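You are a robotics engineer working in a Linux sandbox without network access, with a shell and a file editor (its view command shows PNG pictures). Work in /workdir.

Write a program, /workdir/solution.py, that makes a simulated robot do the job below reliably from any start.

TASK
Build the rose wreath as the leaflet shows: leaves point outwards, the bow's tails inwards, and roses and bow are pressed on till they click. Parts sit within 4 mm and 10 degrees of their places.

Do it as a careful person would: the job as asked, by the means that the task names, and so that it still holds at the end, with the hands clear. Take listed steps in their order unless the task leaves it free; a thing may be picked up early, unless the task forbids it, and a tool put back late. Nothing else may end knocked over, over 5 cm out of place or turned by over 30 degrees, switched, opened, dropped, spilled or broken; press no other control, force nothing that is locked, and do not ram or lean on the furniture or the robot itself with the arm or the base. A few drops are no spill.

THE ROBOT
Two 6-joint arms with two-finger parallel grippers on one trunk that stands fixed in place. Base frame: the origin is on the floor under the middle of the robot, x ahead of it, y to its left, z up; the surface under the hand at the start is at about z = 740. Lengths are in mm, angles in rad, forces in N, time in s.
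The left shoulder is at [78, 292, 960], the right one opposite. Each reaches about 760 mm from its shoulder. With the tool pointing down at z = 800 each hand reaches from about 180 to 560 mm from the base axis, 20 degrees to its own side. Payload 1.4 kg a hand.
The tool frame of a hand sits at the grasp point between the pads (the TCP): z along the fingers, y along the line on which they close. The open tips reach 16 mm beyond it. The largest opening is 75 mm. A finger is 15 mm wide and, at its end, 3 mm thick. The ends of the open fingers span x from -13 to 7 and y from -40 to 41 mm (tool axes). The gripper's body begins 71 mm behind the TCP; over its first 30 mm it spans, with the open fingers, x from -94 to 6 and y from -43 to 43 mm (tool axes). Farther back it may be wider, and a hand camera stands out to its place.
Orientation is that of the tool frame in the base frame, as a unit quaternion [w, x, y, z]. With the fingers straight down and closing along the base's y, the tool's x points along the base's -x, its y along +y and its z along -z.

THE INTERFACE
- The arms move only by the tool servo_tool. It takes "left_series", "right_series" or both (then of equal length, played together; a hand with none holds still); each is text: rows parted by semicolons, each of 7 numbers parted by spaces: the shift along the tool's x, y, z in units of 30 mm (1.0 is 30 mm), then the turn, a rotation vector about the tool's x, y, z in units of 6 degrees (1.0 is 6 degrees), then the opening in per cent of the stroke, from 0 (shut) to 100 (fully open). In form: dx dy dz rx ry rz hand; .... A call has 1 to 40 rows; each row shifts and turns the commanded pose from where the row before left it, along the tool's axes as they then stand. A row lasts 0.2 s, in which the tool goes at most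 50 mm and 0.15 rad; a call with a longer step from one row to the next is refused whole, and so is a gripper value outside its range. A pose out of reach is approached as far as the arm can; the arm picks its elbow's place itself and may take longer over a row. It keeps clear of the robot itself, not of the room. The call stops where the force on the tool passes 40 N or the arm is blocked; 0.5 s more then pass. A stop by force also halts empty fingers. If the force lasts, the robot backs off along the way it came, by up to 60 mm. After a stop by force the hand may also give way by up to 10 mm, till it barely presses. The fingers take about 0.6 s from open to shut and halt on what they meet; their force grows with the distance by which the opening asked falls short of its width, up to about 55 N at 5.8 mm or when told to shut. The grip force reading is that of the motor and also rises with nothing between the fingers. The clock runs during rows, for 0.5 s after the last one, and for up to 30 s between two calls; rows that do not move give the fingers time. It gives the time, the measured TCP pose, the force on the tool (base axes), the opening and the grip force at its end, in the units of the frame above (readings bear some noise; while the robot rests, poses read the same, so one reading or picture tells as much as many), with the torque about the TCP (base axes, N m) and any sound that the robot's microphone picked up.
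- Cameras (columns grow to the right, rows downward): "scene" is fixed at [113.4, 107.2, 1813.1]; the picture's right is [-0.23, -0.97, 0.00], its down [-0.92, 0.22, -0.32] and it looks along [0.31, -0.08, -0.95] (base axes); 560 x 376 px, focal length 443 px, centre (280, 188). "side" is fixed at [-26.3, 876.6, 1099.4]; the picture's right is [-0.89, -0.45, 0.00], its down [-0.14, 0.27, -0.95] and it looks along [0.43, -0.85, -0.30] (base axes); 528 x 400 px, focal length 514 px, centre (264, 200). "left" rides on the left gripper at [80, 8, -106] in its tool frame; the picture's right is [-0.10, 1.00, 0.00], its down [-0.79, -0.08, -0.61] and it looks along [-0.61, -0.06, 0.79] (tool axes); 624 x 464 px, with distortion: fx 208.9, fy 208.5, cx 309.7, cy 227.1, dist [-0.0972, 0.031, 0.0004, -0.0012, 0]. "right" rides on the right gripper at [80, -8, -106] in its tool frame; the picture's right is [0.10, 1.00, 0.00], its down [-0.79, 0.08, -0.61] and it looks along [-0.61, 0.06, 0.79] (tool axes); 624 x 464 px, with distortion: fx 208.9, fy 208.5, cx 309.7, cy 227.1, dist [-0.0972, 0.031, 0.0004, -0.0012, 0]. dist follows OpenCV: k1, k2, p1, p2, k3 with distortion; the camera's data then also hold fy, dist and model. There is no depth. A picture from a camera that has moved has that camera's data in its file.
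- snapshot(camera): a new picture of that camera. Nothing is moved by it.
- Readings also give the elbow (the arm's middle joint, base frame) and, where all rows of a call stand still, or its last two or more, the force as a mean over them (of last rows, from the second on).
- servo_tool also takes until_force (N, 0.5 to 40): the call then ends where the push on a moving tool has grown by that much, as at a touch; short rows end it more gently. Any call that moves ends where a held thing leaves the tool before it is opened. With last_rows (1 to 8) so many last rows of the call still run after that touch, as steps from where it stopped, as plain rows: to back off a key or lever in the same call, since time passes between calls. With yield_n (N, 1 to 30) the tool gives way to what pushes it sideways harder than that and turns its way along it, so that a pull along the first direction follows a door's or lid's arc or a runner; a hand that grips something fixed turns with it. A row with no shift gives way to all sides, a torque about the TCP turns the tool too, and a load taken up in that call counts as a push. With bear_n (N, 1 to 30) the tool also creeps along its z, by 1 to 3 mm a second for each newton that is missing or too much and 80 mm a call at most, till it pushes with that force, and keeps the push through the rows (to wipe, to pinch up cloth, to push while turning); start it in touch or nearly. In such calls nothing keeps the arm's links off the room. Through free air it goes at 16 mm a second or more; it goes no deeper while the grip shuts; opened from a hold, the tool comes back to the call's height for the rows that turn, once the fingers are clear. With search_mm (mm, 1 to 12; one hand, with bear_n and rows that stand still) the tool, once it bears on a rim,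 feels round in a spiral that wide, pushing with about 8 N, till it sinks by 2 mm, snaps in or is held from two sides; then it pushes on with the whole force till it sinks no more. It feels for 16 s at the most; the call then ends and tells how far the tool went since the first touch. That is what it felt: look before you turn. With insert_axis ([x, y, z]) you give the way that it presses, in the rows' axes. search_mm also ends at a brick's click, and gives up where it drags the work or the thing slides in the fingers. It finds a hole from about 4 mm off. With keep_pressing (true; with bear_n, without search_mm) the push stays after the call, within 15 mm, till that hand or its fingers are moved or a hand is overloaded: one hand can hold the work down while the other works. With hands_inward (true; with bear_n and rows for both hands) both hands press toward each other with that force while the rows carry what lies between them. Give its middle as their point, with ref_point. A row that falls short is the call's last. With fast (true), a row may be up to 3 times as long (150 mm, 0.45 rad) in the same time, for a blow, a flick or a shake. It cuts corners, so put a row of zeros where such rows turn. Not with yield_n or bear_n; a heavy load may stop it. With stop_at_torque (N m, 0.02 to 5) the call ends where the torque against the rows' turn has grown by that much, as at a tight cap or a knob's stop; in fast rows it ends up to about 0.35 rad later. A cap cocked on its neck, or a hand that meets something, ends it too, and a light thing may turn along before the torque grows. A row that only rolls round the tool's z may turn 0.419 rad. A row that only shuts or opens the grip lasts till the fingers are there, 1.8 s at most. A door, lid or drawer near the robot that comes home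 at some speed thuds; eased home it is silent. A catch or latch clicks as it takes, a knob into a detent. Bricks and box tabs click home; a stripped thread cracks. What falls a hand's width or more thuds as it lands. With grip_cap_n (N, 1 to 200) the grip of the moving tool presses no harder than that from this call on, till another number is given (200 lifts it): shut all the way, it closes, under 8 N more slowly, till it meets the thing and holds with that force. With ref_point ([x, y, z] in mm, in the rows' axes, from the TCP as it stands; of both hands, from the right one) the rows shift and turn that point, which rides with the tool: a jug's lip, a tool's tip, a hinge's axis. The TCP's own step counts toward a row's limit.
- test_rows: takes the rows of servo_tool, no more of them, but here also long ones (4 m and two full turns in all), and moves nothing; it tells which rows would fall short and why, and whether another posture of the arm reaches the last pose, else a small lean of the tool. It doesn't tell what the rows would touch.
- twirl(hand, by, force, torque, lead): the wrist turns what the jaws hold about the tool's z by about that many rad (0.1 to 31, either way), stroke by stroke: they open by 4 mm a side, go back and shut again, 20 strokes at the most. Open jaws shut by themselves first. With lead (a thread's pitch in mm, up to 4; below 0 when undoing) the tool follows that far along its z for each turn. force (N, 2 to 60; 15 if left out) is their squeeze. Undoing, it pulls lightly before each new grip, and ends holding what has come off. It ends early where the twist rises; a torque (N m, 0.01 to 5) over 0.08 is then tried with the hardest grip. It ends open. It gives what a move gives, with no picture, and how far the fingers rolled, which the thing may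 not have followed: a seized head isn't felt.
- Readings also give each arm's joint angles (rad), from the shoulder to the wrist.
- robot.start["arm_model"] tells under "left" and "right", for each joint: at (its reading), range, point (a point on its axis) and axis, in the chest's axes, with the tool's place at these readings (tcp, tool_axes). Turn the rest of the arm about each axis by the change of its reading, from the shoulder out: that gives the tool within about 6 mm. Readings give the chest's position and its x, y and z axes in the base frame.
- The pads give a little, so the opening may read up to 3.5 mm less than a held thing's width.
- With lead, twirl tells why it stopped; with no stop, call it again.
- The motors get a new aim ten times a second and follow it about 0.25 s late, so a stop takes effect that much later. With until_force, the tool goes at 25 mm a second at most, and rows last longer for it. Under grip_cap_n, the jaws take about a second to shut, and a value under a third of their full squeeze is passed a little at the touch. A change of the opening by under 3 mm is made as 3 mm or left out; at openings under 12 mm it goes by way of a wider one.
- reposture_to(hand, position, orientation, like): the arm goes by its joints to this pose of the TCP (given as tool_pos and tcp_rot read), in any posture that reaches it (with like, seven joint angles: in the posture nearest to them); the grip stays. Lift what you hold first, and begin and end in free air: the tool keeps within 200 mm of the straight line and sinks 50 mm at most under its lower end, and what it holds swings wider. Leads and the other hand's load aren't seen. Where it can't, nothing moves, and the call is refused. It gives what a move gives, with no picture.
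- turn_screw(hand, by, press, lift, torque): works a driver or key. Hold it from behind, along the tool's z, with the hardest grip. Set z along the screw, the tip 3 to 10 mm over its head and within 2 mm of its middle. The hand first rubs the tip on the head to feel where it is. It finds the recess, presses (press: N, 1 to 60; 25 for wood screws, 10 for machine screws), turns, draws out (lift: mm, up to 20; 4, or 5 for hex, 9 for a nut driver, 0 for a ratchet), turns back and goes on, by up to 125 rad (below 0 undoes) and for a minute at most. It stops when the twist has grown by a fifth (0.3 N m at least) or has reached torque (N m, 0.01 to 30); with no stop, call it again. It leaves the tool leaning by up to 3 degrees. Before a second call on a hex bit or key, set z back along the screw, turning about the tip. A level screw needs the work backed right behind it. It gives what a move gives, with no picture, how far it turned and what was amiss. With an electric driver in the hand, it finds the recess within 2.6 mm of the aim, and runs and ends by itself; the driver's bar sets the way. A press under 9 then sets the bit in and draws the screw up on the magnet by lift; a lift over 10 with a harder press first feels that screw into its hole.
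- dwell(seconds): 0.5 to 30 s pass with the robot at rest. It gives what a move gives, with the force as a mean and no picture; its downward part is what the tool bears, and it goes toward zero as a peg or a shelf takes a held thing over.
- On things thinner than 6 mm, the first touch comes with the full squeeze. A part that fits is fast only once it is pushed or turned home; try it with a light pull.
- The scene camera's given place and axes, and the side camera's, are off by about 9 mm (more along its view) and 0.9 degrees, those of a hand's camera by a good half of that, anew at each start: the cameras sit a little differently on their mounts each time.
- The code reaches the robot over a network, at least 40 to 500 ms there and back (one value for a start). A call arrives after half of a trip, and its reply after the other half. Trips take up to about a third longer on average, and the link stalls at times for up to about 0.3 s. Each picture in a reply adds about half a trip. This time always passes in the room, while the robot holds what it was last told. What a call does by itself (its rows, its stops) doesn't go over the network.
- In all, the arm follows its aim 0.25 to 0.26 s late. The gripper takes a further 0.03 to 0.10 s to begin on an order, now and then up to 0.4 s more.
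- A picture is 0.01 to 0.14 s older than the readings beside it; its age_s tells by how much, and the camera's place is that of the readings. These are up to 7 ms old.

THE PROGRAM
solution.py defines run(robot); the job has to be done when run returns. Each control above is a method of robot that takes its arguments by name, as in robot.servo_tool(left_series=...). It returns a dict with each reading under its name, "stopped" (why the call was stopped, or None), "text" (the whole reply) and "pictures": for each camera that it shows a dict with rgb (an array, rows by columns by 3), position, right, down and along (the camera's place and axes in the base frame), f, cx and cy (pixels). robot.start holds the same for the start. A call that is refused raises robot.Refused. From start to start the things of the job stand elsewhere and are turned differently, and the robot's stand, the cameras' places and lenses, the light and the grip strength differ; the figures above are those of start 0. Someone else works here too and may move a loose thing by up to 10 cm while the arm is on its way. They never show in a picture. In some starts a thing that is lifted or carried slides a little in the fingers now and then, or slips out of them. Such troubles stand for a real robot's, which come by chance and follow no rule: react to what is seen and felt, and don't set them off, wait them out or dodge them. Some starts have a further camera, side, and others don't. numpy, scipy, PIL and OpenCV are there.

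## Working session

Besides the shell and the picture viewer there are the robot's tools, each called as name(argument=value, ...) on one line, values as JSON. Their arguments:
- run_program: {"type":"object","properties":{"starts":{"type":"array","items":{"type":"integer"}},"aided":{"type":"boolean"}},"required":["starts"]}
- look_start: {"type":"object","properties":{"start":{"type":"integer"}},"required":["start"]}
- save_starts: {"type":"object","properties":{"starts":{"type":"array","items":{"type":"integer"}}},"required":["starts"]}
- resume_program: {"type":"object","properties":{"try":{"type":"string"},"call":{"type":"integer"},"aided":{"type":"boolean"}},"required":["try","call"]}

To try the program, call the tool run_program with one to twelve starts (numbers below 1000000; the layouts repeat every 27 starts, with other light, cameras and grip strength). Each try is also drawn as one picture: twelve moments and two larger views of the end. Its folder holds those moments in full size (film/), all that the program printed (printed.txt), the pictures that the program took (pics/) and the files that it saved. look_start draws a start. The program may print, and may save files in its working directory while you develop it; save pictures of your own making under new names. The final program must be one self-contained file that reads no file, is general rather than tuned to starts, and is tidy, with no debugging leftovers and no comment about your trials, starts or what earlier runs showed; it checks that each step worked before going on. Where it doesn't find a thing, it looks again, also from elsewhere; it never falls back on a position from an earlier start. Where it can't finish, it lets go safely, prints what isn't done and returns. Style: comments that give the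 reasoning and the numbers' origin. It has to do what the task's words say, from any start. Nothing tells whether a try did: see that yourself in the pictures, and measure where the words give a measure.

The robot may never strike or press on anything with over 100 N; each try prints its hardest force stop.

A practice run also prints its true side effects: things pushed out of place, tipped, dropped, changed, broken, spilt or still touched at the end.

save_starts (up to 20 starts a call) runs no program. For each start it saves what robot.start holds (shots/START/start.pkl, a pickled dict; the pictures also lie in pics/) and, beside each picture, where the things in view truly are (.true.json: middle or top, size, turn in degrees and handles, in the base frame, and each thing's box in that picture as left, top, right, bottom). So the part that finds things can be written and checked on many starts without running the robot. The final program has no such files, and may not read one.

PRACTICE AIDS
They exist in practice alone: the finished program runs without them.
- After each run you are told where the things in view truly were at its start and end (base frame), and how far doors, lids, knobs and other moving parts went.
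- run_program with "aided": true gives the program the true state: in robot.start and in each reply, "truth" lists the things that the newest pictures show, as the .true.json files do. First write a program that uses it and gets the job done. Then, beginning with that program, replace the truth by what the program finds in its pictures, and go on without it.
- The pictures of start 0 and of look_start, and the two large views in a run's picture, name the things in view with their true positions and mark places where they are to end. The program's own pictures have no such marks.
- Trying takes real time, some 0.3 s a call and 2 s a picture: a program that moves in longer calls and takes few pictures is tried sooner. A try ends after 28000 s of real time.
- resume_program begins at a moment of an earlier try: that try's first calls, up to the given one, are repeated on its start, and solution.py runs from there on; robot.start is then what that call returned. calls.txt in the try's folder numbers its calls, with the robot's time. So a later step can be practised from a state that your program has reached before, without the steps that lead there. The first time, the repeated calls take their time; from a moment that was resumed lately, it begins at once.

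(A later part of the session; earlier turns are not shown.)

```bash
cd /workdir && cat src/c_vision.py src/d_shapes.py
```

```text
# ---------------------------------------------------------------- pictures

PAINTS = ("green", "red", "orange", "white")


def ramp(x, zero, one):
    return np.clip((x - zero) / (one - zero), 0, 1)


def camera_pose(picture):
    axes = np.array([picture["right"], picture["down"], picture["along"]]).T
    return pose(Rotation.from_matrix(axes).as_matrix(), picture["position"])


def sample(image, pixels):
    """An image's values between its pixels."""
    flat = np.reshape(pixels, (-1, 2)).astype(np.float32)
    width = min(max(len(flat), 1), 4096)
    padded = np.resize(flat, (len(flat) // width + 1, width, 2))
    values = cv2.remap(image, padded, None, cv2.INTER_LINEAR, borderMode=cv2.BORDER_REPLICATE)
    return values.reshape(-1, *image.shape[2:])[:len(flat)].reshape(np.shape(pixels)[:-1] + image.shape[2:]).astype(np.float32)


class View:
    """One picture, the pose of its camera, and how much each pixel looks like each material."""

    def __init__(self, picture, T=None, wood=(0.19, -0.33), board=0.63):
        self.picture, self.rgb = picture, picture["rgb"]
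        self.size = np.array(self.rgb.shape[1::-1])
        self.focal = np.array([picture["f"], picture.get("fy", picture["f"])])
        self.centre = np.array([picture["cx"], picture["cy"]])
        self.dist = np.array(picture.get("dist", [0] * 5), float)
        self.T = camera_pose(picture) if T is None else T
        self.hidden = np.zeros(self.rgb.shape[:2], np.uint8)
        # Log colour ratios do not change with brightness; the bare table top sets their zero, which removes the cast.
        log = np.log(cv2.GaussianBlur(self.rgb.astype(np.float32), (0, 0), 0.6) + 5)
        red, blue, light = log[..., 0] - log[..., 1], log[..., 2] - log[..., 1], log[..., 1]
        table = (red > 0.04) & (red < 0.4) & (red - blue > 0.3) & (blue > -0.75) & (light > 4.2)
        self.wood = (np.median(red[table]), np.median(blue[table])) if table.mean() > 0.03 else wood
        self.tint = (np.dstack([red - self.wood[0], blue - self.wood[1], light]) * 4096).astype(np.int16)
        self.board = board  # how much bluer than the table a board is
        self.paints = {}

    def like(self, names, pixels):
        """For each material named, how much these pixels look like it, from 0 to 1."""
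        red, blue, light = np.moveaxis(sample(self.tint, pixels) / 4096, -1, 0)
        rules = {
            "green": lambda: ramp(red + 0.45 * np.clip(blue, 0, 1), -0.12, -0.36),
            "tab": lambda: rules["green"](),
            "orange": lambda: ramp(red, 0.15, 0.45) * ramp(blue, -0.1, -0.5),
            "red": lambda: ramp(red, 0.3, 0.7) * ramp(blue, -0.1, 0.15),
            "grey": lambda: ramp(blue, 0.12, 0.26) * ramp(np.abs(red + 0.2), 0.3, 0.17) * ramp(light, 3.3, 3.9),
            "white": lambda: rules["grey"]() * ramp(blue - red - self.board, -0.025, -0.07),
            "wood": lambda: ramp(np.hypot(red, blue), 0.22, 0.12),
            "brass": lambda: ramp(red - blue, -0.25, 0.3),
            # The rest only serve to find edges along a row of pixels.
            "black": lambda: -light,
            "dark": lambda: ramp(light - light.max(-1, keepdims=True), -0.25, -0.7),
            "any": lambda: np.stack([(blue - red) / 0.16, light / 0.9, red / 0.5], -1)}
        return [rules[name]() for name in names]

    def board_tints(self, points):
        """How much bluer than the table the grey at these points is."""
        pixels, seen = self.sees(points)
        red, blue, _ = sample(self.tint, pixels).T / 4096
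        return (blue - red)[seen & (self.like(["grey"], pixels)[0] > 0.9)]

    def paint(self, name):
        """The same for the whole picture, from 0 to 255."""
        if name not in self.paints:
            self.paints[name] = (255 * self.like([name], np.indices(self.size).T)[0]).astype(np.uint8)
        return self.paints[name]

    def pixels(self, local):
        """Pixels of points given in the camera's own frame."""
        xy = local[..., :2] / np.maximum(local[..., 2:], 1.0)
        x, y = xy[..., 0], xy[..., 1]
        r2 = np.minimum(x * x + y * y, 6.0)
        k1, k2, p1, p2, _ = self.dist
        bent = xy * (1 + r2 * (k1 + k2 * r2))[..., None]
        bent += np.stack([2 * p1 * x * y + p2 * (r2 + 2 * x * x), p1 * (r2 + 2 * y * y) + 2 * p2 * x * y], -1)
        return bent * self.focal + self.centre

    def project(self, points):
        return self.pixels((np.asarray(points, float) - self.T[:3, 3]) @ self.T[:3, :3])

    def rays(self, pixels):
        K = np.array([[self.focal[0], 0, self.centre[0]], [0, self.focal[1], self.centre[1]], [0, 0, 1]])
        xy = cv2.undistortPointsIter(np.reshape(pixels, (-1, 1, 2)).astype(float), K, self.dist, None, None,
                                     (cv2.TERM_CRITERIA_COUNT, 20, 0))[:, 0]
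        return unit(np.c_[xy, np.ones(len(xy))] @ self.T[:3, :3].T)

    def on_plane(self, pixels, height):
        rays = self.rays(pixels)
        return self.T[:3, 3] + rays * ((height - self.T[2, 3]) / np.minimum(rays[:, 2:], -1e-3))

    def inside(self, pixels, border=2):
        return ((pixels > border) & (pixels < self.size - 1 - border)).all(-1)

    def shows(self, pixels, border=2):
        return self.inside(pixels, border) & (sample(self.hidden, pixels) == 0)

    def sees(self, points):
        """The pixels of points, and whether the picture shows them."""
        local = (np.asarray(points, np.float32) - self.T[:3, 3].astype(np.float32)) @ self.T[:3, :3].astype(np.float32)
        pixels = self.pixels(local)
        return pixels, self.shows(pixels) & (local[..., 2] > 20)

    def behind(self, things):
        """A copy in which these shapes, each with its pose, count as hidden."""
        view, cover = copy.copy(self), np.zeros_like(self.hidden)
        for shape, T in things:
            shape.draw(self, T, cover, value=255)
        view.hidden = self.hidden | cv2.dilate(cover, cv2.getStructuringElement(cv2.MORPH_ELLIPSE, (5, 5)))
        return view


def thin(points, spacing):
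    return points[np.unique(np.round(points / spacing), axis=0, return_index=True)[1]]


class Shape:
    """A rigid thing as triangle meshes, each of one material, from which its outline in any view follows."""

    def __init__(self, pieces, spacing=2.0):
        self.materials = sorted({material for material, _, _ in pieces})
        self.convex = len(pieces) == 1
        offsets = np.cumsum([0] + [len(points) for _, points, _ in pieces])
        self.vertices = np.vstack([points for _, points, _ in pieces]).astype(float)
        self.faces = np.vstack([np.array(faces) + offset for (_, _, faces), offset in zip(pieces, offsets)])
        self.face_material = np.concatenate([[self.materials.index(m)] * len(faces) for m, _, faces in pieces])
        self.inlaid = np.isin(np.array(self.materials)[self.face_material], ["brass", "dark"])  # always seen on top
        self.painted = np.isin(np.array(self.materials)[self.face_material], PAINTS)
        corners = self.vertices[self.faces]
        self.middles = corners.mean(1)
        self.normals = unit(np.cross(corners[:, 1] - corners[:, 0], corners[:, 2] - corners[:, 0]))
        sides = {}
        for face, triangle in enumerate(self.faces):
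            for a, b in zip(triangle, np.roll(triangle, 1)):
                sides.setdefault((min(a, b), max(a, b)), []).append(face)
        marks = []  # points along every edge that can be an outline: an open border or a fold
        for (a, b), faces in sides.items():
            if len(faces) == 1 or self.normals[faces[0]] @ self.normals[faces[1]] < 0.9999:
                count = max(1, round(np.linalg.norm(self.vertices[a] - self.vertices[b]) / spacing))
                marks += [(a, b, (i + 0.5) / count, faces[0], faces[-1]) for i in range(count)]
        a, b, share, first, second = (np.array(column) for column in zip(*marks))
        along = self.vertices[b] - self.vertices[a]
        self.abs = a, b, share  #DEV
        self.marks, self.mark_faces = self.vertices[a] + along * share[:, None], np.c_[first, second]
        self.tangents = unit(along)
        self.lengths = np.linalg.norm(along, axis=1) / np.maximum(1, np.round(np.linalg.norm(along, axis=1) / spacing))
        self.middle = (self.vertices.min(0) + self.vertices.max(0)) / 2

    def surface(self):
        """Points about 1.5 mm apart all over the faces."""
        points = [self.vertices]
        for a, b, c in self.vertices[self.faces]:
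            count = int(max(np.linalg.norm(b - a), np.linalg.norm(c - a))) + 1
            u, v = np.mgrid[:count + 1, :count + 1].reshape(2, -1, 1) / count
            points.append((a + u * (b - a) + v * (c - a))[(u + v)[:, 0] < 1.001])
        return thin(np.vstack(points), 1.5)

    def sparse(self):
        return thin(self.surface, 5.0)

    def spots(self):
        """For each coloured material, points spread evenly over its faces."""
        a, b, c = self.vertices[self.faces].transpose(1, 0, 2)
        areas = np.linalg.norm(np.cross(b - a, c - a), axis=1) * self.painted
        faces = np.searchsorted(np.cumsum(areas), (np.arange(70) + 0.5) / 70 * areas.sum())
        points = np.einsum("nk,nki->ni", np.random.default_rng(0).dirichlet([0.7] * 3, 70), self.vertices[self.faces[faces]])
        return {self.materials[m]: points[self.face_material[faces] == m] for m in np.unique(self.face_material[faces])}

    def draw(self, view, T, image, corner=(0, 0), scale=1.0, value=None):
        """Paint the shape, far faces first; a pixel gets its material's number, counted from 1."""
        local = apply(inv(view.T) @ T, self.vertices)
        pixels = np.clip((view.pixels(local) - corner) * scale * 16, -1e5, 1e5).round().astype(np.int32)[self.faces]
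        depth = np.linalg.norm(local, axis=1)[self.faces].mean(1)
        order = np.argsort(self.inlaid * 1000.0 - depth)
        for face in order[(local[:, 2] > 5)[self.faces[order]].all(1)]:
            cv2.fillConvexPoly(image, pixels[face], value or int(self.face_material[face]) + 1, cv2.LINE_8, 4)
        return image

    def outline(self, view, T):
        """Visible outline marks: their numbers, pixels, outward normals and materials."""
        to_camera = inv(view.T) @ T
        eye = inv(to_camera)[:3, 3]
        facing = (((eye - self.middles) * self.normals).sum(1) > 0)[self.mark_faces]
        chosen = np.flatnonzero((facing[:, 0] != facing[:, 1]) | (self.mark_faces[:, 0] == self.mark_faces[:, 1]))
        local = apply(to_camera, self.marks[chosen])
        pixels = view.pixels(local)
        seen = view.inside(pixels) & (local[:, 2] > 15)
        chosen, local, pixels = chosen[seen], local[seen], pixels[seen]
        if not len(chosen):
            return chosen, pixels, pixels, chosen
        faces = self.mark_faces[chosen, 0]
        tangents = self.tangents[chosen]
        along = unit(view.pixels(local + 0.1 * tangents @ to_camera[:3, :3].T) - pixels)
        normals = along[:, ::-1] * [1, -1]
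        inward = unit(self.middles[faces] - self.marks[chosen]) @ to_camera[:3, :3].T
        normals *= -np.sign(((view.pixels(local + 0.1 * inward) - pixels) * normals).sum(1))[:, None]
        materials = self.face_material[faces]
        if self.convex:
            return chosen, pixels, normals, materials
        corner, scale = pixels.min(0) - 4, 3.0
        image = self.draw(view, T, np.zeros(((pixels.max(0) + 4 - corner) * scale).astype(int)[::-1], np.uint8), corner, scale)
        inner, outer = (image[tuple(((pixels + step * normals - corner) * scale).round().astype(int).T[::-1])] for step in (-0.4, 1.0))
        seen = (inner == materials + 1) & (outer != inner)
        return chosen[seen], pixels[seen], normals[seen], materials[seen]


def find_edges(view, material, pixels, normals, reach):
    """Along each normal, the offset in pixels at which the material ends, and how clearly it does."""
    steps = np.arange(-reach - 3, reach + 3.01, 0.5)
    lines = pixels[:, None] + steps[:, None] * normals[:, None]
    values, = view.like(["any" if material == "white" else material], lines)  # white hardly differs from a board
    total = np.cumsum(np.concatenate([0 * values[:, :1], values], 1), 1)
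    inner, outer = (total[:, 6:-7] - total[:, :-13]) / 6, (total[:, 13:] - total[:, 7:-6]) / 6
    drop = inner - outer if values.ndim == 2 else np.minimum(np.linalg.norm(inner - outer, axis=2), 1.2) * 0.8
    best = np.argmax(drop * np.exp(-0.5 * (steps[6:-6] / reach) ** 2), 1)
    rows = np.arange(len(best))
    offset, clear = steps[6:-6][best], drop[rows, best]
    # The exact edge is where the colours just inside and just outside are mixed half and half.
    across = np.arange(-2.5, 2.51, 0.5)
    for _ in range(2):
        colours = sample(view.rgb, pixels[:, None] + (offset[:, None] + across)[..., None] * normals[:, None])
        inside, outside = colours[:, :3].mean(1), colours[:, -3:].mean(1)
        contrast = ((inside - outside) ** 2).sum(1)
        mix = ((colours - outside[:, None]) * (inside - outside)[:, None]).sum(2) / np.maximum(contrast, 1)[:, None]
        offset = offset + np.clip(np.clip(mix[:, 2:-2], -0.1, 1.1).sum(1) * 0.5 - 1.75, -1, 1)
    found = pixels + offset[:, None] * normals
    free = view.shows(found, 3) & view.shows(pixels)
    return offset, ramp(clear, 0.2, 0.55) * ramp(np.sqrt(contrast), 6, 25) * free, free


def match(view, shape, T, reach):
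    """Compare a shape's outline with a picture.

    Gives for each mark its place, the gradient (pixels per mm) of its move along the normal, the offset to the
    edge found, that edge's clearness, the mark's length in pixels and whether nothing hides it."""
    chosen, pixels, normals, materials = shape.outline(view, T)
    offsets, clear, free = np.zeros(len(chosen)), np.zeros(len(chosen)), np.zeros(len(chosen), bool)
    for number in np.unique(materials):
        own = materials == number
        offsets[own], clear[own], free[own] = find_edges(view, shape.materials[number], pixels[own], normals[own], reach)
    points = apply(T, shape.marks[chosen])
    moves = (view.project(points + 0.05 * np.eye(3)[:, None]) - pixels) / 0.05
    lengths = np.linalg.norm(np.einsum("kni,nk->ni", moves, shape.tangents[chosen] @ T[:3, :3].T), axis=1) * shape.lengths[chosen]
    shape.chosen = chosen  #DEV
    return points, (moves * normals).sum(2).T, offsets, clear, lengths, free


class Guess:
    """A shape's pose while it is being fitted, with the covariance of its move about a pivot away from the first guess."""

    def __init__(self, shape, T, spread, views=(), pivot=None, trust=None):
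        self.shape, self.T, self.first, self.stiffness = shape, T, T, np.linalg.inv(spread)
        self.pivot = apply(T, shape.middle) if pivot is None else pivot
        self.views, self.trust = [copy.copy(view) for view in views], trust
        self.met, self.shown = np.zeros((2, len(views)))  # outline in each picture, in pixels: on an edge, and in all

    @property
    def share(self):
        return self.met.sum() / max(self.shown.sum(), 10)


def fit(guesses, reaches, doubts=(), ties=()):
    """Move shapes till their outlines lie on the edges in their pictures, which all have in the same order.

    With doubts, one covariance for each picture, the cameras move too.  A tie is the numbers of two shapes with the same
    pivot, a frame on each and the covariance of the one in the other.  Gives what the pictures tell of the moves."""
    cameras = [Guess(None, view.T, doubt, pivot=view.T[:3, 3]) for view, doubt in zip(guesses[0].views, doubts)]
    unknowns = guesses + cameras
    places = np.arange(6 * len(unknowns)).reshape(-1, 6)
    for reach in reaches:
        told, g = np.zeros((places.size, places.size)), np.zeros(places.size)
        for own, guess in zip(places, guesses):
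            for number, view in enumerate(guess.views):
                points, moves, offsets, clear, lengths, free = match(view, guess.shape, guess.T, reach)
                lengths = np.minimum(lengths, 6) * (guess.trust(apply(inv(guess.T), points)) if guess.trust else 1)
                J, where = np.c_[moves, np.cross(points - guess.pivot, moves)], own
                if cameras:
                    J, where = np.c_[J, -moves, np.cross(moves, points - cameras[number].pivot)], np.r_[own, places[len(guesses) + number]]
                # Marks within some 20 pixels of each other err alike, hence the small weight of one pixel's length.
                weights = 0.05 * lengths * clear / ((reach / 4) ** 2 + offsets ** 2)
                told[np.ix_(where, where)] += J.T @ (J * weights[:, None])
                g[where] += J.T @ (weights * offsets)
                guess.met[number], guess.shown[number] = lengths * clear @ np.exp(-0.5 * offsets ** 2), lengths @ free
        for i, j, first, second, play in ties:
            A, B, pivot = guesses[i].T @ first, guesses[j].T @ second, guesses[i].pivot
            weight, J = np.linalg.inv(freedoms(A, pivot) @ play @ freedoms(A, pivot).T), np.zeros((6, places.size))
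            J[:, places[i]], J[:, places[j]] = np.eye(6), -np.eye(6)
            told, g = told + J.T @ weight @ J, g + J.T @ weight @ twist(A, B, pivot)
        g += np.concatenate([each.stiffness @ twist(each.T, each.first, each.pivot) for each in unknowns])
        for each, move in zip(unknowns, np.linalg.solve(told + block_diag(*(each.stiffness for each in unknowns)), g)[places]):
            each.T = nudge(each.T, move, each.pivot)
        for guess in guesses:
            for view, camera in zip(guess.views, cameras):
                view.T = camera.T
    return told


def loose(shift, turn):
    """A covariance from the spreads of shift and turn, each one number or three."""
    return np.diag(np.r_[np.ones(3) * shift, np.ones(3) * turn] ** 2)
# ---------------------------------------------------------------- the things

def prism(material, *layers):
    """A closed mesh over convex polygons with equally many corners."""
    n, points, faces = len(layers[0]), np.vstack(layers).astype(float), []
    top = len(points) - n
    for low in range(0, top, n):
        for i in range(n):
            a, b = low + i, low + (i + 1) % n
            faces += [[a, b, b + n], [a, b + n, a + n]]
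    for i in range(1, n - 1):
        faces += [[0, i + 1, i], [top, top + i, top + i + 1]]
    faces = np.array(faces)
    outward = (np.cross(points[faces[:, 0]], points[faces[:, 1]]) * points[faces[:, 2]]).sum() > 0
    return material, points, faces if outward else faces[:, ::-1]


def at_height(points, z):
    return np.c_[np.array(points), np.full(len(points), z)]


def circle(radius, z, corners=12, middle=(0, 0)):
    angles = np.arange(corners) * 2 * np.pi / corners
    return at_height(np.c_[np.cos(angles), np.sin(angles)] * radius + middle, z)


def block(material, low, high):
    corners = [[low[0], low[1]], [high[0], low[1]], [high[0], high[1]], [low[0], high[1]]]
    return prism(material, at_height(corners, low[2]), at_height(corners, high[2]))


def polar(radius, degrees, ahead=0.0):
    return (rot_z(degrees * DEG) @ [radius, ahead, 0])[:2]


# All sizes were measured from close pictures of the parts.  An arc's frame is at the middle of the ring, on the
# underside, with the arc across its x: the dovetail is at -45 degrees, the socket at +45.
RING_IN, RING_OUT, RING_MID, RING_TOP = 63.0, 97.2, 80.0, 13.6
PEG_TOP, SLOT_RADIUS, TAB = 21.6, 87.0, 11.3
PEGS = {"looped": [0.0], "plain": [-23.1, 23.1]}
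SLOTS = {"looped": [-28.2, 28.2], "plain": [0.0]}
BOARD_HALF = np.array([130.2, 115.3])


def arc_pieces(kind):
    depth, pieces = 11.9, []
    rims = [[polar(np.sqrt(r * r - depth ** 2), 45, -depth)] + [polar(r, a) for a in (21.6, 8.6, -8.3, -21.2, -45)]
            for r in (RING_IN, RING_OUT)]
    for i in range(5):
        (near, far), ends = rims[0][i:i + 2], [np.arctan2(y, x) / DEG for x, y in rims[1][i:i + 2]]
        corners = [near] + [polar(RING_OUT, a) for a in np.linspace(*ends, 5)] + [far]
        pieces.append(prism("green", at_height(corners, 0), at_height(corners, RING_TOP)))

    def dovetail(chamfer, z):
        neck, head, length = 5.0 - chamfer, 8.5 - 1.5 * chamfer, 12.2 - chamfer
        return at_height([polar(RING_MID + u, -45, -v) for u, v in ((-neck, 0), (neck, 0), (head, length), (-head, length))], z)

    pieces.append(prism("green", dovetail(1, 0), dovetail(0, 1.5), dovetail(0, RING_TOP - 1.5), dovetail(1, RING_TOP)))
    for side, radius, rim in ((-1, RING_IN, rims[0]), (1, RING_OUT, rims[1])):
        jaw = [polar(radius, 45), polar(RING_MID + side * 5.65, 45), polar(RING_MID + side * 9.55, 45, -depth), rim[0]]
        pieces.append(prism("green", at_height(jaw, 0), at_height(jaw, RING_TOP)))
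    for angle in PEGS[kind]:
        layers = ((2.85, RING_TOP), (2.85, PEG_TOP - 1), (1.85, PEG_TOP))
        pieces.append(prism("brass", *(circle(r, z, 12, polar(RING_MID, angle)) for r, z in layers)))
    for angle in SLOTS[kind]:
        corners = [polar(SLOT_RADIUS + 1.75 * u, angle, 3.55 * v) for u, v in ((-1, -1), (1, -1), (1, 1), (-1, 1))]
        pieces.append(("dark", at_height(corners, RING_TOP + 0.02), [[0, 1, 2], [0, 2, 3]]))
    if kind == "looped":
        turn = np.linspace(-2.7, 2.7, 15)
        pieces.append(sheet("red", [at_height(np.c_[113 + 17 * np.cos(turn), 11.2 * np.sin(turn)], z) for z in (5, 12)]))
    return pieces


def sheet(material, grid):
    """An open mesh over a grid of points."""
    rows, columns = np.shape(grid)[:2]
    corners = [i * columns + j for i in range(rows - 1) for j in range(columns - 1)]
    faces = [face for a in corners for face in ([a, a + columns, a + columns + 1], [a, a + columns + 1, a + 1])]
    return material, np.reshape(grid, (-1, 3)), faces


def leaf_pieces():
    """The frame is where the tab meets the collar, z up the stem and x towards the blades' tips."""
    pieces = [block("tab", [-1.2, -2.95, -TAB], [1.2, 2.95, 0]), block("black", [-1.5, -3.45, 0], [1.5, 3.45, 8.5])]
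    s = np.array([0, 0.08, 0.2, 0.34, 0.5, 0.66, 0.8, 0.92, 1])
    half = 9.39 * np.abs(np.sin(np.pi * s ** 0.85)) ** 0.83 + np.where(s == 0, 1.5, 0.15)
    rib = 7.49 + 27.25 * s - 16.24 * s * s + 1.59 * s * (1 - s) * (1 - 2 * s)
    blade = np.stack([np.c_[48.16 * s, k * half - 4 * s * (1 - s), rib + 0.14 * abs(k) * half] for k in (-1, 0, 1)], 1)
    blade = blade @ rot_z(0.32).T + [-1.07, 1.66, 0]
    return pieces + [sheet("green", blade * [1, side, 1]) for side in (-1, 1)]


def rose_pieces(colour):
    """The frame is at the mouth of the socket, z up through the flower."""
    profile = ((12.9, 7.6), (17.0, 15), (22.5, 19.3), (17.9, 27), (12.3, 30))
    return [prism("green", circle(13.1, 0, 20), circle(13.1, 7.6, 20)), prism(colour, *(circle(r, z, 20) for r, z in profile))]


def bow_pieces():
    """The frame is at the mouth of the socket, z up, the tails towards -x."""
    knot = [(-6.8, 8), (-9.7, 18), (-6.8, 27), (0, 28), (6.8, 27), (9.7, 18), (6.8, 8)]
    loop = [(3, 16.8), (24.9, 8.4), (29.3, 11.1), (31.3, 16.5), (29.3, 22.7), (24.9, 25.8)]
    tail = [(-5.6, 2.9, 13.7, 4.6), (-18.4, 9.3, 13.6, 5.8), (-32.2, 16.2, 9.6, 7.3), (-46, 23, 13, 8.7)]
    pieces = [prism("red", circle(12.9, 0, 20), circle(12.9, 8, 20)), prism("red", *([[x, y, z] for x, z in knot] for y in (-7, 7)))]
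    for side in (-1, 1):
        pieces.append(prism("red", *([[k * (3.4 + 0.276 * y), side * y, z] for y, z in loop] for k in (-1, 1))))
        pieces.append(sheet("red", [[[x + 0.42 * k * w, side * (y + 0.92 * k * w), z] for k in (-1, 1)] for x, y, z, w in tail]))
    return pieces


SHAPES = {"looped": Shape(arc_pieces("looped")), "plain": Shape(arc_pieces("plain")), "leaf": Shape(leaf_pieces(), 1.5),
          "orange": Shape(rose_pieces("orange")), "white": Shape(rose_pieces("white")), "bow": Shape(bow_pieces())}
BOARD = Shape([block("grey", [*-BOARD_HALF, 0], [*BOARD_HALF, BOARD_TOP - TABLE])], spacing=6)


def finger_piece(side):
    """One finger of a shut gripper in the tool frame: at each z its back, front, inner face and outer rib."""
    layers = ((12.8, -3.9, 6.6, 0.0, 2.8), (4, -13.2, 6.1, 0.1, 4.4), (-20, -34.3, 8.2, 1.3, 8.1),
              (-45, -56.2, 6.4, 2.8, 21.0), (-63.7, -94.4, 9.1, 3.1, 24.1))
    return prism("black", *(at_height(np.array([[back, inner], [front, inner], [front, outer], [back, inner + 2]]) * [1, side], z)
                            for z, back, front, inner, outer in layers))


def fingers(width):
    return [(material, points + [0, side * width / 2, 0], faces)
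            for side in (-1, 1) for material, points, faces in [finger_piece(side)]]


@functools.lru_cache(maxsize=8)
def hand_shape(width):
    """What a hand hides in a picture: the fingers, the rail and the body."""
    half = max(50, width / 2 + 27)
    return Shape(fingers(width) + [block("black", [-95, -half, -85], [10, half, -57]),
                                   block("black", [-80, -35, -200], [-10, 35, -85])], spacing=50)
```

```bash
cd /workdir && cat src/e_calib.py src/f_space.py src/fa_find.py
```

```text
# ---------------------------------------------------------------- calibration

def find_board(view, low, high, turns, cell=3.0):
    """The place and turn, within bounds, at which a board best covers the grey in a picture."""
    reach = 190
    xs, ys = np.meshgrid(*(np.arange(a - reach, b + reach, cell) for a, b in zip(low, high)), indexing="ij")
    points = np.dstack([xs, ys, np.full(xs.shape, BOARD_TOP - 2)])
    pixels, seen = view.sees(points)
    grey, wood = view.like(["grey", "wood"], pixels)
    signed = ((grey - wood) * seen).astype(np.float32)
    span = np.arange(-reach, reach, cell)
    u, v = np.meshgrid(span, span, indexing="ij")
    best = (-np.inf,)
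    for turn in turns:
        out = (np.abs(np.dstack([u, v]) @ rot_z(turn)[:2, :2]) - BOARD_HALF).max(2)
        kernel = np.where(np.abs(out) < 24, -np.sign(out), 0.2 * (out < 0)).astype(np.float32)
        score = cv2.matchTemplate(signed, kernel, cv2.TM_CCORR) / np.abs(kernel).sum()
        i, j = np.unravel_index(score.argmax(), score.shape)
        best = max(best, (score[i, j], low[0] + i * cell, low[1] + j * cell, turn))
    return best[0], np.array(best[1:])


def lying(place, z=TABLE):
    return pose(rot_z(place[2]), [place[0], place[1], z])


def on_top(points):
    """A board's side is too dark to tell from its shadow: only the top's edges are trusted."""
    return points[:, 2] > 13.5


class Calibration:
    """Learns the arms' errors, and the places of the two boards, from every picture that shows a board's edges."""

    NOISE = loose(0.25, 0.0012)  # of one camera pose, beyond what the errors of Arm explain

    # Postures that spread each joint widely: whether the camera aims between the boards or at the arm's own one,
    # its distance, and the tool's roll, outward lean and sideways lean.  All keep the hand 120 mm above the table.
    POSTURES = ((0, 340, 0, 0.25, 0), (0, 290, 1.5, 0.45, 0.2), (0, 330, 0.7, 0.1, -0.3), (0, 260, -0.6, 0.55, 0.1),
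                (0, 330, -1.5, 0.2, 0.3), (1, 300, -0.8, 0.3, -0.25), (1, 250, 0.1, 0.1, 0), (1, 330, 1.3, 0.5, 0.15))

    def __init__(self, arms, boards):
        self.arms, self.boards, self.first = arms, np.array(boards), np.array(boards)
        self.sights, self.seats = [], []

    def add(self, view, board, T, H, noise=0.0):
        """Note that a picture shows a board (or, with None, something lying flat) at the pose T."""
        weight = H @ np.linalg.inv(np.eye(6) + (self.NOISE + noise) @ H)
        self.sights.append((self.arms.index(view.arm), view.q, view.slack, board, inv(view.T) @ T, weight))

    def glance(self, view):
        """A rough sight of each board, which can be had while the errors are still several degrees."""
        for board, place in enumerate(self.boards):
            score, found = find_board(view, place[:2] - 66, place[:2] + 66, place[2] + np.arange(-9, 10, 1.5) * DEG)
            if score > 0.2:
                T = lying(found)
                H = self.information(view, T)
                M = freedoms(T, view.T[:3, 3])
                self.add(view, board, T, H, M @ loose([3, 3, 25], [0.1, 0.1, 0.02]) @ M.T)

    def information(self, view, T):
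        points, moves, _, _, lengths, free = match(view, BOARD, T, 2)
        J = np.c_[moves, np.cross(points - view.T[:3, 3], moves)]
        return J.T @ (J * (0.01 * np.minimum(lengths, 6) * free)[:, None])

    def measure(self, view, reaches=(5, 3, 2)):
        for board, place in enumerate(self.boards):
            guess = Guess(BOARD, lying(place), loose(reaches[0], 0.004 * reaches[0]), [view], view.T[:3, 3], on_top)
            H = fit([guess], reaches)
            if guess.share > 0.35 and guess.met[0] > 60:
                self.add(view, board, guess.T, H)

    def measure_fingers(self, arm, views):
        """Where the camera sits on the hand, from the outline of the open fingers."""
        bare = [View(view.picture, arm.eye) for view in views]
        guess = Guess(Shape(fingers(views[0].width)), np.eye(4), loose(4, 0.008), bare, arm.eye[:3, 3], lambda points: points[:, 2] > -48)
        H = fit([guess], (12, 8, 5, 3, 2, 2))
        if guess.share > 0.5:
            weight = H @ np.linalg.inv(np.eye(6) + loose(0.15, 0.001) @ H)
            self.seats.append((self.arms.index(arm), inv(guess.T) @ arm.eye, weight))

    def solve(self, rounds=2):
        """Robust least squares over both arms' errors and the boards' places."""
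        usual = np.r_[Arm.USUAL, Arm.USUAL, self.first.ravel()]
        spread = np.r_[Arm.SPREAD, Arm.SPREAD, [20, 20, 0.05] * 2]
        for _ in range(rounds):
            x = np.r_[self.arms[0].errors, self.arms[1].errors, self.boards.ravel()]
            H, g = np.diag(spread ** -2.0), (usual - x) / spread ** 2
            self.misses = []  #DEV
            for number, q, slack, board, seen, weight in self.sights:
                camera, moves = self.arms[number].camera(q, slack)
                T = lying(self.boards[board])
                miss = twist(camera @ seen, T, camera[:3, 3])
                J = np.zeros((6, len(x)))
                J[:, 30 * number:30 * number + 30] = moves
                J[:, 60 + 3 * board:63 + 3 * board] = -freedoms(T, camera[:3, 3])[:, [0, 1, 5]]
                self.misses.append(miss @ weight @ miss)  #DEV
                weight = weight / (1 + miss @ weight @ miss / 12)
                H, g = H + J.T @ weight @ J, g + J.T @ weight @ miss
            for number, eye, weight in self.seats:
                now, own = self.arms[number].eye, slice(30 * number + 24, 30 * number + 30)
                J = freedoms(now, now[:3, 3])
                H[own, own] += J.T @ weight @ J
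                g[own] += J.T @ weight @ twist(now, eye, now[:3, 3])
            x = x + np.linalg.solve(H, g)
            self.arms[0].errors, self.arms[1].errors, self.boards = x[:30], x[30:60], x[60:].reshape(2, 3)

    def place(self, view):
        view.T = view.arm.camera(view.q, view.slack)[0]
        view.hidden[:] = 0
        view.hidden = view.behind([(hand_shape(round(view.width)), view.T @ inv(view.arm.eye))]).hidden

    def start(self, views):
        for arm in self.arms:
            self.measure_fingers(arm, [view for view in views if view.arm is arm][:4])
        self.solve()
        for view in views:
            self.place(view)
        for reaches in (None, None, (16, 12, 8, 5), (8, 5, 3, 2), (3, 2, 2)):
            self.sights = []
            for view in views:
                if reaches:
                    self.measure(view, reaches)
                else:
                    self.glance(view)
            self.solve(6)
            for view in views:
                self.place(view)
# ---------------------------------------------------------------- room to move

def stack(R, p):
    """Poses from stacks of rotations and places."""
    T = np.zeros(np.broadcast_shapes(np.shape(R)[:-2], np.shape(p)[:-1]) + (4, 4))
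    T[..., :3, :3], T[..., :3, 3], T[..., 3, 3] = R, p, 1
    return T


def spread_out(T, points):
    """The same points carried by each pose of a stack."""
    return points.astype(np.float32) @ T[:, :3, :3].transpose(0, 2, 1).astype(np.float32) + T[:, None, :3, 3].astype(np.float32)


def grid(*axes):
    return np.stack(np.meshgrid(*axes, indexing="ij"), -1).reshape(-1, len(axes))


def finger_back(z):
    """The tool's x at a finger's sloping back; its straight front is at 7 and its end at z = 16."""
    return np.interp(z, [-64, -45, -20, 4, 16], [-94.5, -56.5, -34.5, -13.5, -7])


def finger_points(depths, spacing):
    """Points on both faces of both fingers of a shut gripper."""
    return np.array([[x, side * y, z] for z in depths for side in (-1, 1)
                     for x in np.linspace(finger_back(z), 7, int((7 - finger_back(z)) / spacing) + 2)
                     for y in (0.01, np.interp(z, [-64, -45, -20, 4, 16], [24, 21, 8, 4.5, 3]))])


TIPS = finger_points((16, 12, 7, 1, -5, -11), 5)
PLATES = finger_points((-21, -33, -45, -55, -64), 14)
BODY = np.vstack([grid(np.linspace(-94, 6, 8), np.linspace(-45, 45, 7), [-72]),  # the rail
                  *(circle(radius, z, 14, (-44, 0)) for radius, z in ((45, -95), (32, -115), (50, -138), (62, -160), (62, -195))),
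                  grid(np.linspace(0, 70, 6), [0], [-111]),  # the camera's rod, and its cube of 24 mm
                  grid([-12, 12], [-20, 0, 20], [-12, 12]) @ rot_y(-0.66).T + [87.3, 0, -115.5]])
WRIST = np.array([-44.0, 0, -166])  # a motor stands out from here, away from the robot
# Balls that hold a hand, for keeping the two arms apart: x, y, z and radius.
BALLS = np.array([[0, 0, 0, 42], [-25, 0, -42, 62], [-44, 0, -85, 70], [*WRIST, 70], [35, 0, -111, 25], [87, 0, -115, 28]])


def arm_balls(arm, q):
    tool, joints, axes = arm.kin.chain(q)
    joints[1:4] -= np.outer((joints[1:4] - joints[0]) @ axes[1], axes[1])
    across = np.cross(UP, unit(joints[3] - joints[0]))
    over = unit(np.cross(joints[3] - joints[2], across))  # the forearm runs above the line of its joints
    motor = apply(tool, WRIST) + 65 * unit(np.cross(tool[:3, 2], across))
    links = np.vstack([np.linspace(joints[1], joints[2], 5), np.linspace(joints[2], joints[3], 6) + 25 * over, joints[3], motor])
    return np.vstack([apply(tool, BALLS[:, :3]), links]), np.r_[BALLS[:, 3], np.full(len(links), 52)]


def apart(first, second):
    """The gap between two sets of balls."""
    return (np.linalg.norm(first[0][:, None] - second[0], axis=2) - first[1][:, None] - second[1]).min()


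class Heights:
    """The height of whatever stands on each spot of the table."""

    CELL, CORNER, SIZE = 2.0, np.array([60.0, -820.0]), np.array([450, 820])

    def __init__(self, top=None, table=None):
        self.top = np.full(self.SIZE, TABLE, np.float32) if top is None else top
        self.table = table  # which spots are within the table's edges
        self.grown = {}

    def cells(self, points):
        return tuple(np.clip(((points[..., i] - self.CORNER[i]) / self.CELL + 0.5).astype(int), 0, self.SIZE[i] - 1) for i in (0, 1))

    def including(self, things):
        top = self.top.copy()
        for shape, T in things:
            points = apply(T, shape.surface)
            np.maximum.at(top, self.cells(points), points[:, 2])
        return Heights(np.maximum(top, cv2.medianBlur(top, 3)), self.table)

    def under(self, points, radius=0):
        """The greatest height within a radius of each point."""
        size = 2 * round(radius / self.CELL) + 1
        if size not in self.grown:
            self.grown[size] = cv2.dilate(self.top, cv2.getStructuringElement(cv2.MORPH_ELLIPSE, (size, size)))
        return self.grown[size][self.cells(points)]

    def room(self, places, level):
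        """How far from each place the top stays at a level."""
        flat = (np.abs(self.top - level) < 1) & self.table
        return self.CELL * cv2.distanceTransform(flat.astype(np.uint8), cv2.DIST_L2, 5)[self.cells(places)]

    def clears(self, T, points, beside, above, widths=None):
        """For each pose, whether these points keep their distances; widths opens points on the fingers."""
        world = spread_out(T, points)
        if widths is not None:
            world += np.sign(points[:, 1:2]).astype(np.float32) * (T[:, None, :3, 1] * np.reshape(widths, (-1, 1, 1)) / 2).astype(np.float32)
        return (world[..., 2] - self.under(world, beside)).min(1, initial=np.inf) > above

    def free(self, T, widths, beside=0, above=0):
        """For each tool pose, whether the hand touches nothing; the distances add to the least ones."""
        motor = spread_out(T, WRIST[None])[:, 0] + 60 * unit([1, 0, 0] - T[:, :3, 2] * T[:, :1, 2])
        widths, free = np.broadcast_to(widths, len(T)), motor[:, 2] - self.under(motor, 56) > 45
        for points, side, top, opens in ((TIPS, 2, 1, True), (BODY, 8, 4, False), (PLATES, 8, 3, True)):
            free[free] = self.clears(T[free], points, side + beside, top + above, widths[free] if opens else None)
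        return free
# ---------------------------------------------------------------- finding the parts

ARCS, ROSES = ("looped", "plain"), ("orange", "white")
NAMES = {"looped": "looped arc", "plain": "plain arc", "leaf": "leaf", "orange": "orange rose", "white": "white rose", "bow": "bow"}
FOUND, SURE = 0.53, 0.63  # qualities of a find: the right part and pose get 0.6 to 0.85, anything else 0.55 at most
STOCK = {"looped": 1, "plain": 3, "bow": 1, "orange": 3, "white": 3, "leaf": 5}
# The tilts about its y, in degrees, in which a part stays on a flat top or (the leaf, upright) in a slot.
RESTS = {"looped": [0], "plain": [0], "bow": [0], "leaf": [34, 34, 0], "orange": [0, 64, 180], "white": [0, 64, 180]}


def resting(shape, R, places, ground):
    """Poses with these turns, their middles over these places, lowered onto the ground."""
    T = stack(R, at_height(places, 0)) @ pose(None, -shape.middle)
    world = spread_out(T, shape.sparse)
    slotted = (shape is SHAPES["leaf"]) & (T[:, 2, 2] > 0.98)  # only a slot keeps a leaf upright
    T[:, 2, 3] += np.where(slotted, ground.under(T[:, :3, 3]) - T[:, 2, 3], (ground.under(world) - world[..., 2]).max(1))
    return T


def best_views(views, point, count):
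    """The pictures that show a point largest, and from different sides."""
    views = [view for view in views if view.sees(point + circle(12, 0, 4))[1].all()]
    offsets = np.array([view.T[:3, 3] - point for view in views]).reshape(-1, 3)
    worth, chosen = np.array([view.focal[0] for view in views]) / np.linalg.norm(offsets, axis=1), []
    for _ in range(min(count, len(views))):
        chosen.append(worth.argmax())
        worth *= ramp(np.linalg.norm(unit(offsets) - unit(offsets[chosen[-1]]), axis=1), -0.2, 0.7)
        worth[chosen] = 0
    return [views[i] for i in chosen]


def cover(shape, views, point, blur):
    """A function that rates many poses at once, in pictures blurred by so many mm.

    Half is for the shape lying on its colours, and half for their ending where it does, in twelve directions."""
    corners, ways, layers = thin(shape.vertices[np.unique(shape.faces[shape.painted])], 6), circle(1, 0)[:, :2].astype(np.float32), []
    for view in views:
        scale = view.focal[0] / np.linalg.norm(view.T[:3, 3] - point)
        either = np.max([view.paint(name) for name in shape.spots], 0)
        # One piece of a thing may hide another, so any of its colours counts for something; hidden pixels tell nothing.
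        images = [either] + [cv2.addWeighted(either, 0.6, view.paint(name), 0.4, 0) for name in shape.spots]
        images = [cv2.GaussianBlur(np.where(view.hidden, np.uint8(110), image), (0, 0), max(0.3, blur * scale)) for image in images]
        layers.append((view, images, ways * ((1 + blur) * scale + 0.7)))

    def score(T):
        total = 0
        for view, (either, *images), steps in layers:
            local = inv(view.T) @ T
            total += sum(sample(image, view.pixels(spread_out(local, points))).sum(1) for image, points in zip(images, shape.spots.values())) / 70
            pixels = view.pixels(spread_out(local, corners)).astype(np.float32)
            ends = np.take_along_axis(pixels, (ways @ pixels.transpose(0, 2, 1)).argmax(2)[..., None], 1)
            total += (sample(either, ends - steps) - sample(either, ends + steps)).mean(1)
        return total / (2 * 255 * len(views))

    return score


def search(kinds, point, reach, views, ground, hints=()):
    """The part that best explains the pictures near a point: its quality from 0 to 1, its kind and its pose.

    Random poses are scored by the colours under them, the best are bred for a few rounds, and the last ones are fitted."""
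    rng, shape, count = np.random.default_rng(1), SHAPES[kinds[-1]], 1800
    tilts = np.outer(rng.choice(RESTS[kinds[0]], count) * DEG, [0, 1, 0])
    leans = rng.normal(size=(count, 3)) * rng.choice([0, 0, 0.2, 0.3 if kinds[0] in ARCS else 0.8], (count, 1))
    R = Rotation.from_rotvec(np.outer(rng.uniform(0, 2 * np.pi, count), UP)) * Rotation.from_rotvec(leans) * Rotation.from_rotvec(tilts)
    T = resting(shape, R.as_matrix(), point[:2] + rng.uniform(-reach, reach, (count, 2)), ground)
    keys = np.array([[0, 0, 0], [0, 0, 30]]) if kinds[0] in ROSES else thin(shape.sparse, 30)
    size = np.linalg.norm(shape.sparse - shape.middle, axis=1).mean()
    for step, kept in ((4, 20), (3, 14), (2.2, 10), (1.5, 7), (1, 6), (0, 5)):
        scores = cover(shape, views, point, 0.7 * step)(T)
        lowered = resting(shape, T[:, :3, :3], spread_out(T, shape.middle[None])[:, 0, :2], ground)
        scores -= np.minimum(0.008 * np.abs(T - lowered)[:, 2, 3], 0.04 if kinds[0] == "leaf" else 0.2)
        places, tilts, best = spread_out(T, keys), np.arccos(np.clip(T[:, 2, 2], -1, 1)), []
        for _ in range(kept):
            best.append(scores.argmax())
            # The survivors are to differ from each other, in their tilts too.
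            scores -= np.linalg.norm(places - places[best[-1]], axis=2).mean(1) < 9
            scores -= (np.abs(tilts - tilts[best[-1]]) < 0.5) * (0.2 if kinds[0] in ROSES else 0.02)
        T = T[best]
        if step:
            moves = rng.normal(size=(kept, 50, 6)) * step * np.r_[1, 1, 0.7, 0.8 / size, 0.8 / size, 1.2 / size]
            moves[:, 0] = 0
            middles = spread_out(T, shape.middle[None])
            R = Rotation.from_rotvec(moves[..., 3:].reshape(-1, 3)).as_matrix().reshape(kept, -1, 3, 3) @ T[:, None, :3, :3]
            T = stack(R, middles + moves[..., :3]).reshape(-1, 4, 4) @ pose(None, -shape.middle)
            if kinds[0] in ARCS:  # an arc may also slide along its ring
                T = T @ stack(Rotation.from_rotvec(np.outer(rng.permutation(moves[..., 0].ravel()) / 35 * moves.any(2).ravel(), UP)).as_matrix(), 0 * UP)
    sharp, found = cover(shape, views, point, 0), []
    T = T[sharp(T) > sharp(T).max() - (0.25 if kinds[0] in ROSES else 0.08)]
    for kind in kinds:
        guesses = [Guess(SHAPES[kind], start, loose(3, 3 / size), views[:4]) for start in [*T, *hints]]
        for guess in guesses:
            fit([guess], (6, 4, 3, 2, 2), [loose(0.7, 0.002)] * len(guess.views))
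        qualities = np.sqrt([guess.share for guess in guesses] * np.maximum(sharp(np.array([guess.T for guess in guesses])), 0))
        found.append((qualities.max(), guesses[qualities.argmax()], kind))
        search.last = [(round(float(q), 2), kind[0], round(np.arccos(min(g.T[2, 2], 1)) / DEG)) for q, g in zip(qualities, guesses)]  #DEV
    # Two kinds of arc differ only in pegs, slots and loop: the right one has more of its outline on edges.
    _, guess, kind = max(found, key=lambda each: each[1].met.sum())
    return max(each[0] for each in found), kind, guess.T


class Colours:
    """For each spot of the table, how well the pictures agree that something of each colour lies on it."""

    def __init__(self, views, ground):
        self.spots = grid(np.arange(130, 860, 5), np.arange(-700, 760, 5)).reshape(146, -1, 2)
        level = ground.under(self.spots)
        points = np.array([np.dstack([self.spots, np.minimum(level, BOARD_TOP) + height]) for height in (7, 14, 21)])
        totals, weights = np.zeros(points.shape[:3] + (len(PAINTS),)), np.full(points.shape[:3], 0.15)
        for view in views:
            pixels, seen = view.sees(points)
            weight = seen * view.focal[0] / np.linalg.norm(points - view.T[:3, 3], axis=3)
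            totals += weight[..., None] * sample(np.dstack([view.paint(name) for name in PAINTS]), pixels) / 255
            weights += weight
        self.maps = ramp((totals / weights[..., None]).max(0), 0.2, 1) * ((level < BOARD_TOP + 10) & ground.table[ground.cells(self.spots)])[..., None]

    def erase(self, points, radius):
        near = np.zeros(self.spots.shape[:2], np.uint8)
        for x, y in ((points[:, :2] - self.spots[0, 0]) / 5).round().astype(int).tolist():
            cv2.circle(near, (y, x), round(radius / 5), 1, -1)
        self.maps[near > 0] = 0

    def peak(self, paint, size):
        heat = cv2.GaussianBlur(self.maps[..., PAINTS.index(paint)], (0, 0), size / 5)
        return heat.max(), self.spots[np.unravel_index(heat.argmax(), heat.shape)]


def map_table(views, boards):
    """The heights of the boards and of all tall things: whatever no picture sees the bare top through."""
    ground = Heights().including([(BOARD, lying(place)) for place in boards])
    step, levels = 5, np.arange(0, 330, 15)
    spots = ground.CORNER + ground.CELL * np.moveaxis(np.indices(ground.SIZE // step), 0, 2) * step
    points = np.array([np.dstack([spots, np.full(spots.shape[:2], TABLE + level)]) for level in levels], np.float32)
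    empty = np.zeros(points.shape[:3], np.uint8)
    for view in views:
        bare = np.uint8(255) * (view.paint("wood") > 128)
        for place in boards:
            BOARD.draw(view, lying(place), bare, value=255)
        pixels, seen = view.sees(points)
        empty += seen & (sample(cv2.erode(bare, np.ones((3, 3))), pixels) > 128)
    _, labels, sizes, _ = cv2.connectedComponentsWithStats(cv2.morphologyEx(empty[0], cv2.MORPH_OPEN, np.ones((3, 3))), connectivity=4)
    table = cv2.fillConvexPoly(np.zeros_like(empty[0]), cv2.convexHull(cv2.findNonZero(np.uint8(labels == 1 + sizes[1:, -1].argmax()))), 1)
    tall = np.cumprod(empty == 0, 0).sum(0).astype(np.float32) * levels[1] * table
    tall[spots[..., 0] < boards[:, 0].min() - BOARD_HALF[0] - 40] = 0
    # The parts' own blobs are lower and narrower than this; they are found and mapped one by one.
    tall = cv2.morphologyEx(tall * (tall > 50), cv2.MORPH_OPEN, np.ones((3, 3)))
    # Wood-coloured print lets a picture see through a thing, so dents are filled.
    tall = cv2.dilate(np.where(tall > 0, cv2.morphologyEx(tall, cv2.MORPH_CLOSE, np.ones((1, 25))), 0), np.ones((3, 3)))
    spread = [cv2.resize(image, tuple(ground.SIZE[::-1]), interpolation=cv2.INTER_NEAREST) for image in (tall, table)]
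    return Heights(np.maximum(ground.top, TABLE + spread[0]).astype(np.float32), spread[1] > 0)


def find_parts(views, ground, known, missing, closer, add):
    """Look in the pictures for the missing parts, beside the known things; the big ones come first.

    known and missing give the present lists, closer takes near pictures of a point, and add notes a find."""
    colours = Colours(views, ground)
    for doubtful, (kinds, paint, size) in itertools.product((False, True), (
            (ARCS, "green", 20), (["bow"], "red", 12), (["orange"], "orange", 11), (["white"], "white", 11), (["leaf"], "green", 10))):
        left = copy.deepcopy(colours)
        for _ in range(sum(kind in kinds for kind in missing()) + 3):
            if not set(kinds) & set(missing()):
                break
            for shape, T in known():
                left.erase(apply(T, shape.sparse), 8)
            heat, spot = left.peak(paint, size)
            if heat < (0.12 if kinds is not ARCS else 0.3):
                break
            point = np.r_[spot, ground.under(spot) + 13]
            left.erase(point[None], 2 * size)
            things, some = [(shape, T) for shape, T in known() if np.linalg.norm(apply(T, shape.middle) - point) < 190], []
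            with contextlib.suppress(Trouble):
                some = [view.behind(things) for view in (closer(point, 3) if doubtful else best_views(views, point, 5))]
            quality, kind, T = search(kinds, point, 35 if kinds is ARCS else 16, some, ground.including(things)) if len(some) > 1 else (0, None, None)
            say("  find", kind, spot, "heat %.2f quality %.2f" % (heat, quality), "close" * doubtful, getattr(search, "last", 0))  #DEV
            mark(some * doubtful, "find %.2f" % quality, (kind, T))  #DEV
            if quality > (FOUND if doubtful else SURE) and kind in missing():
                add(kind, T)
```

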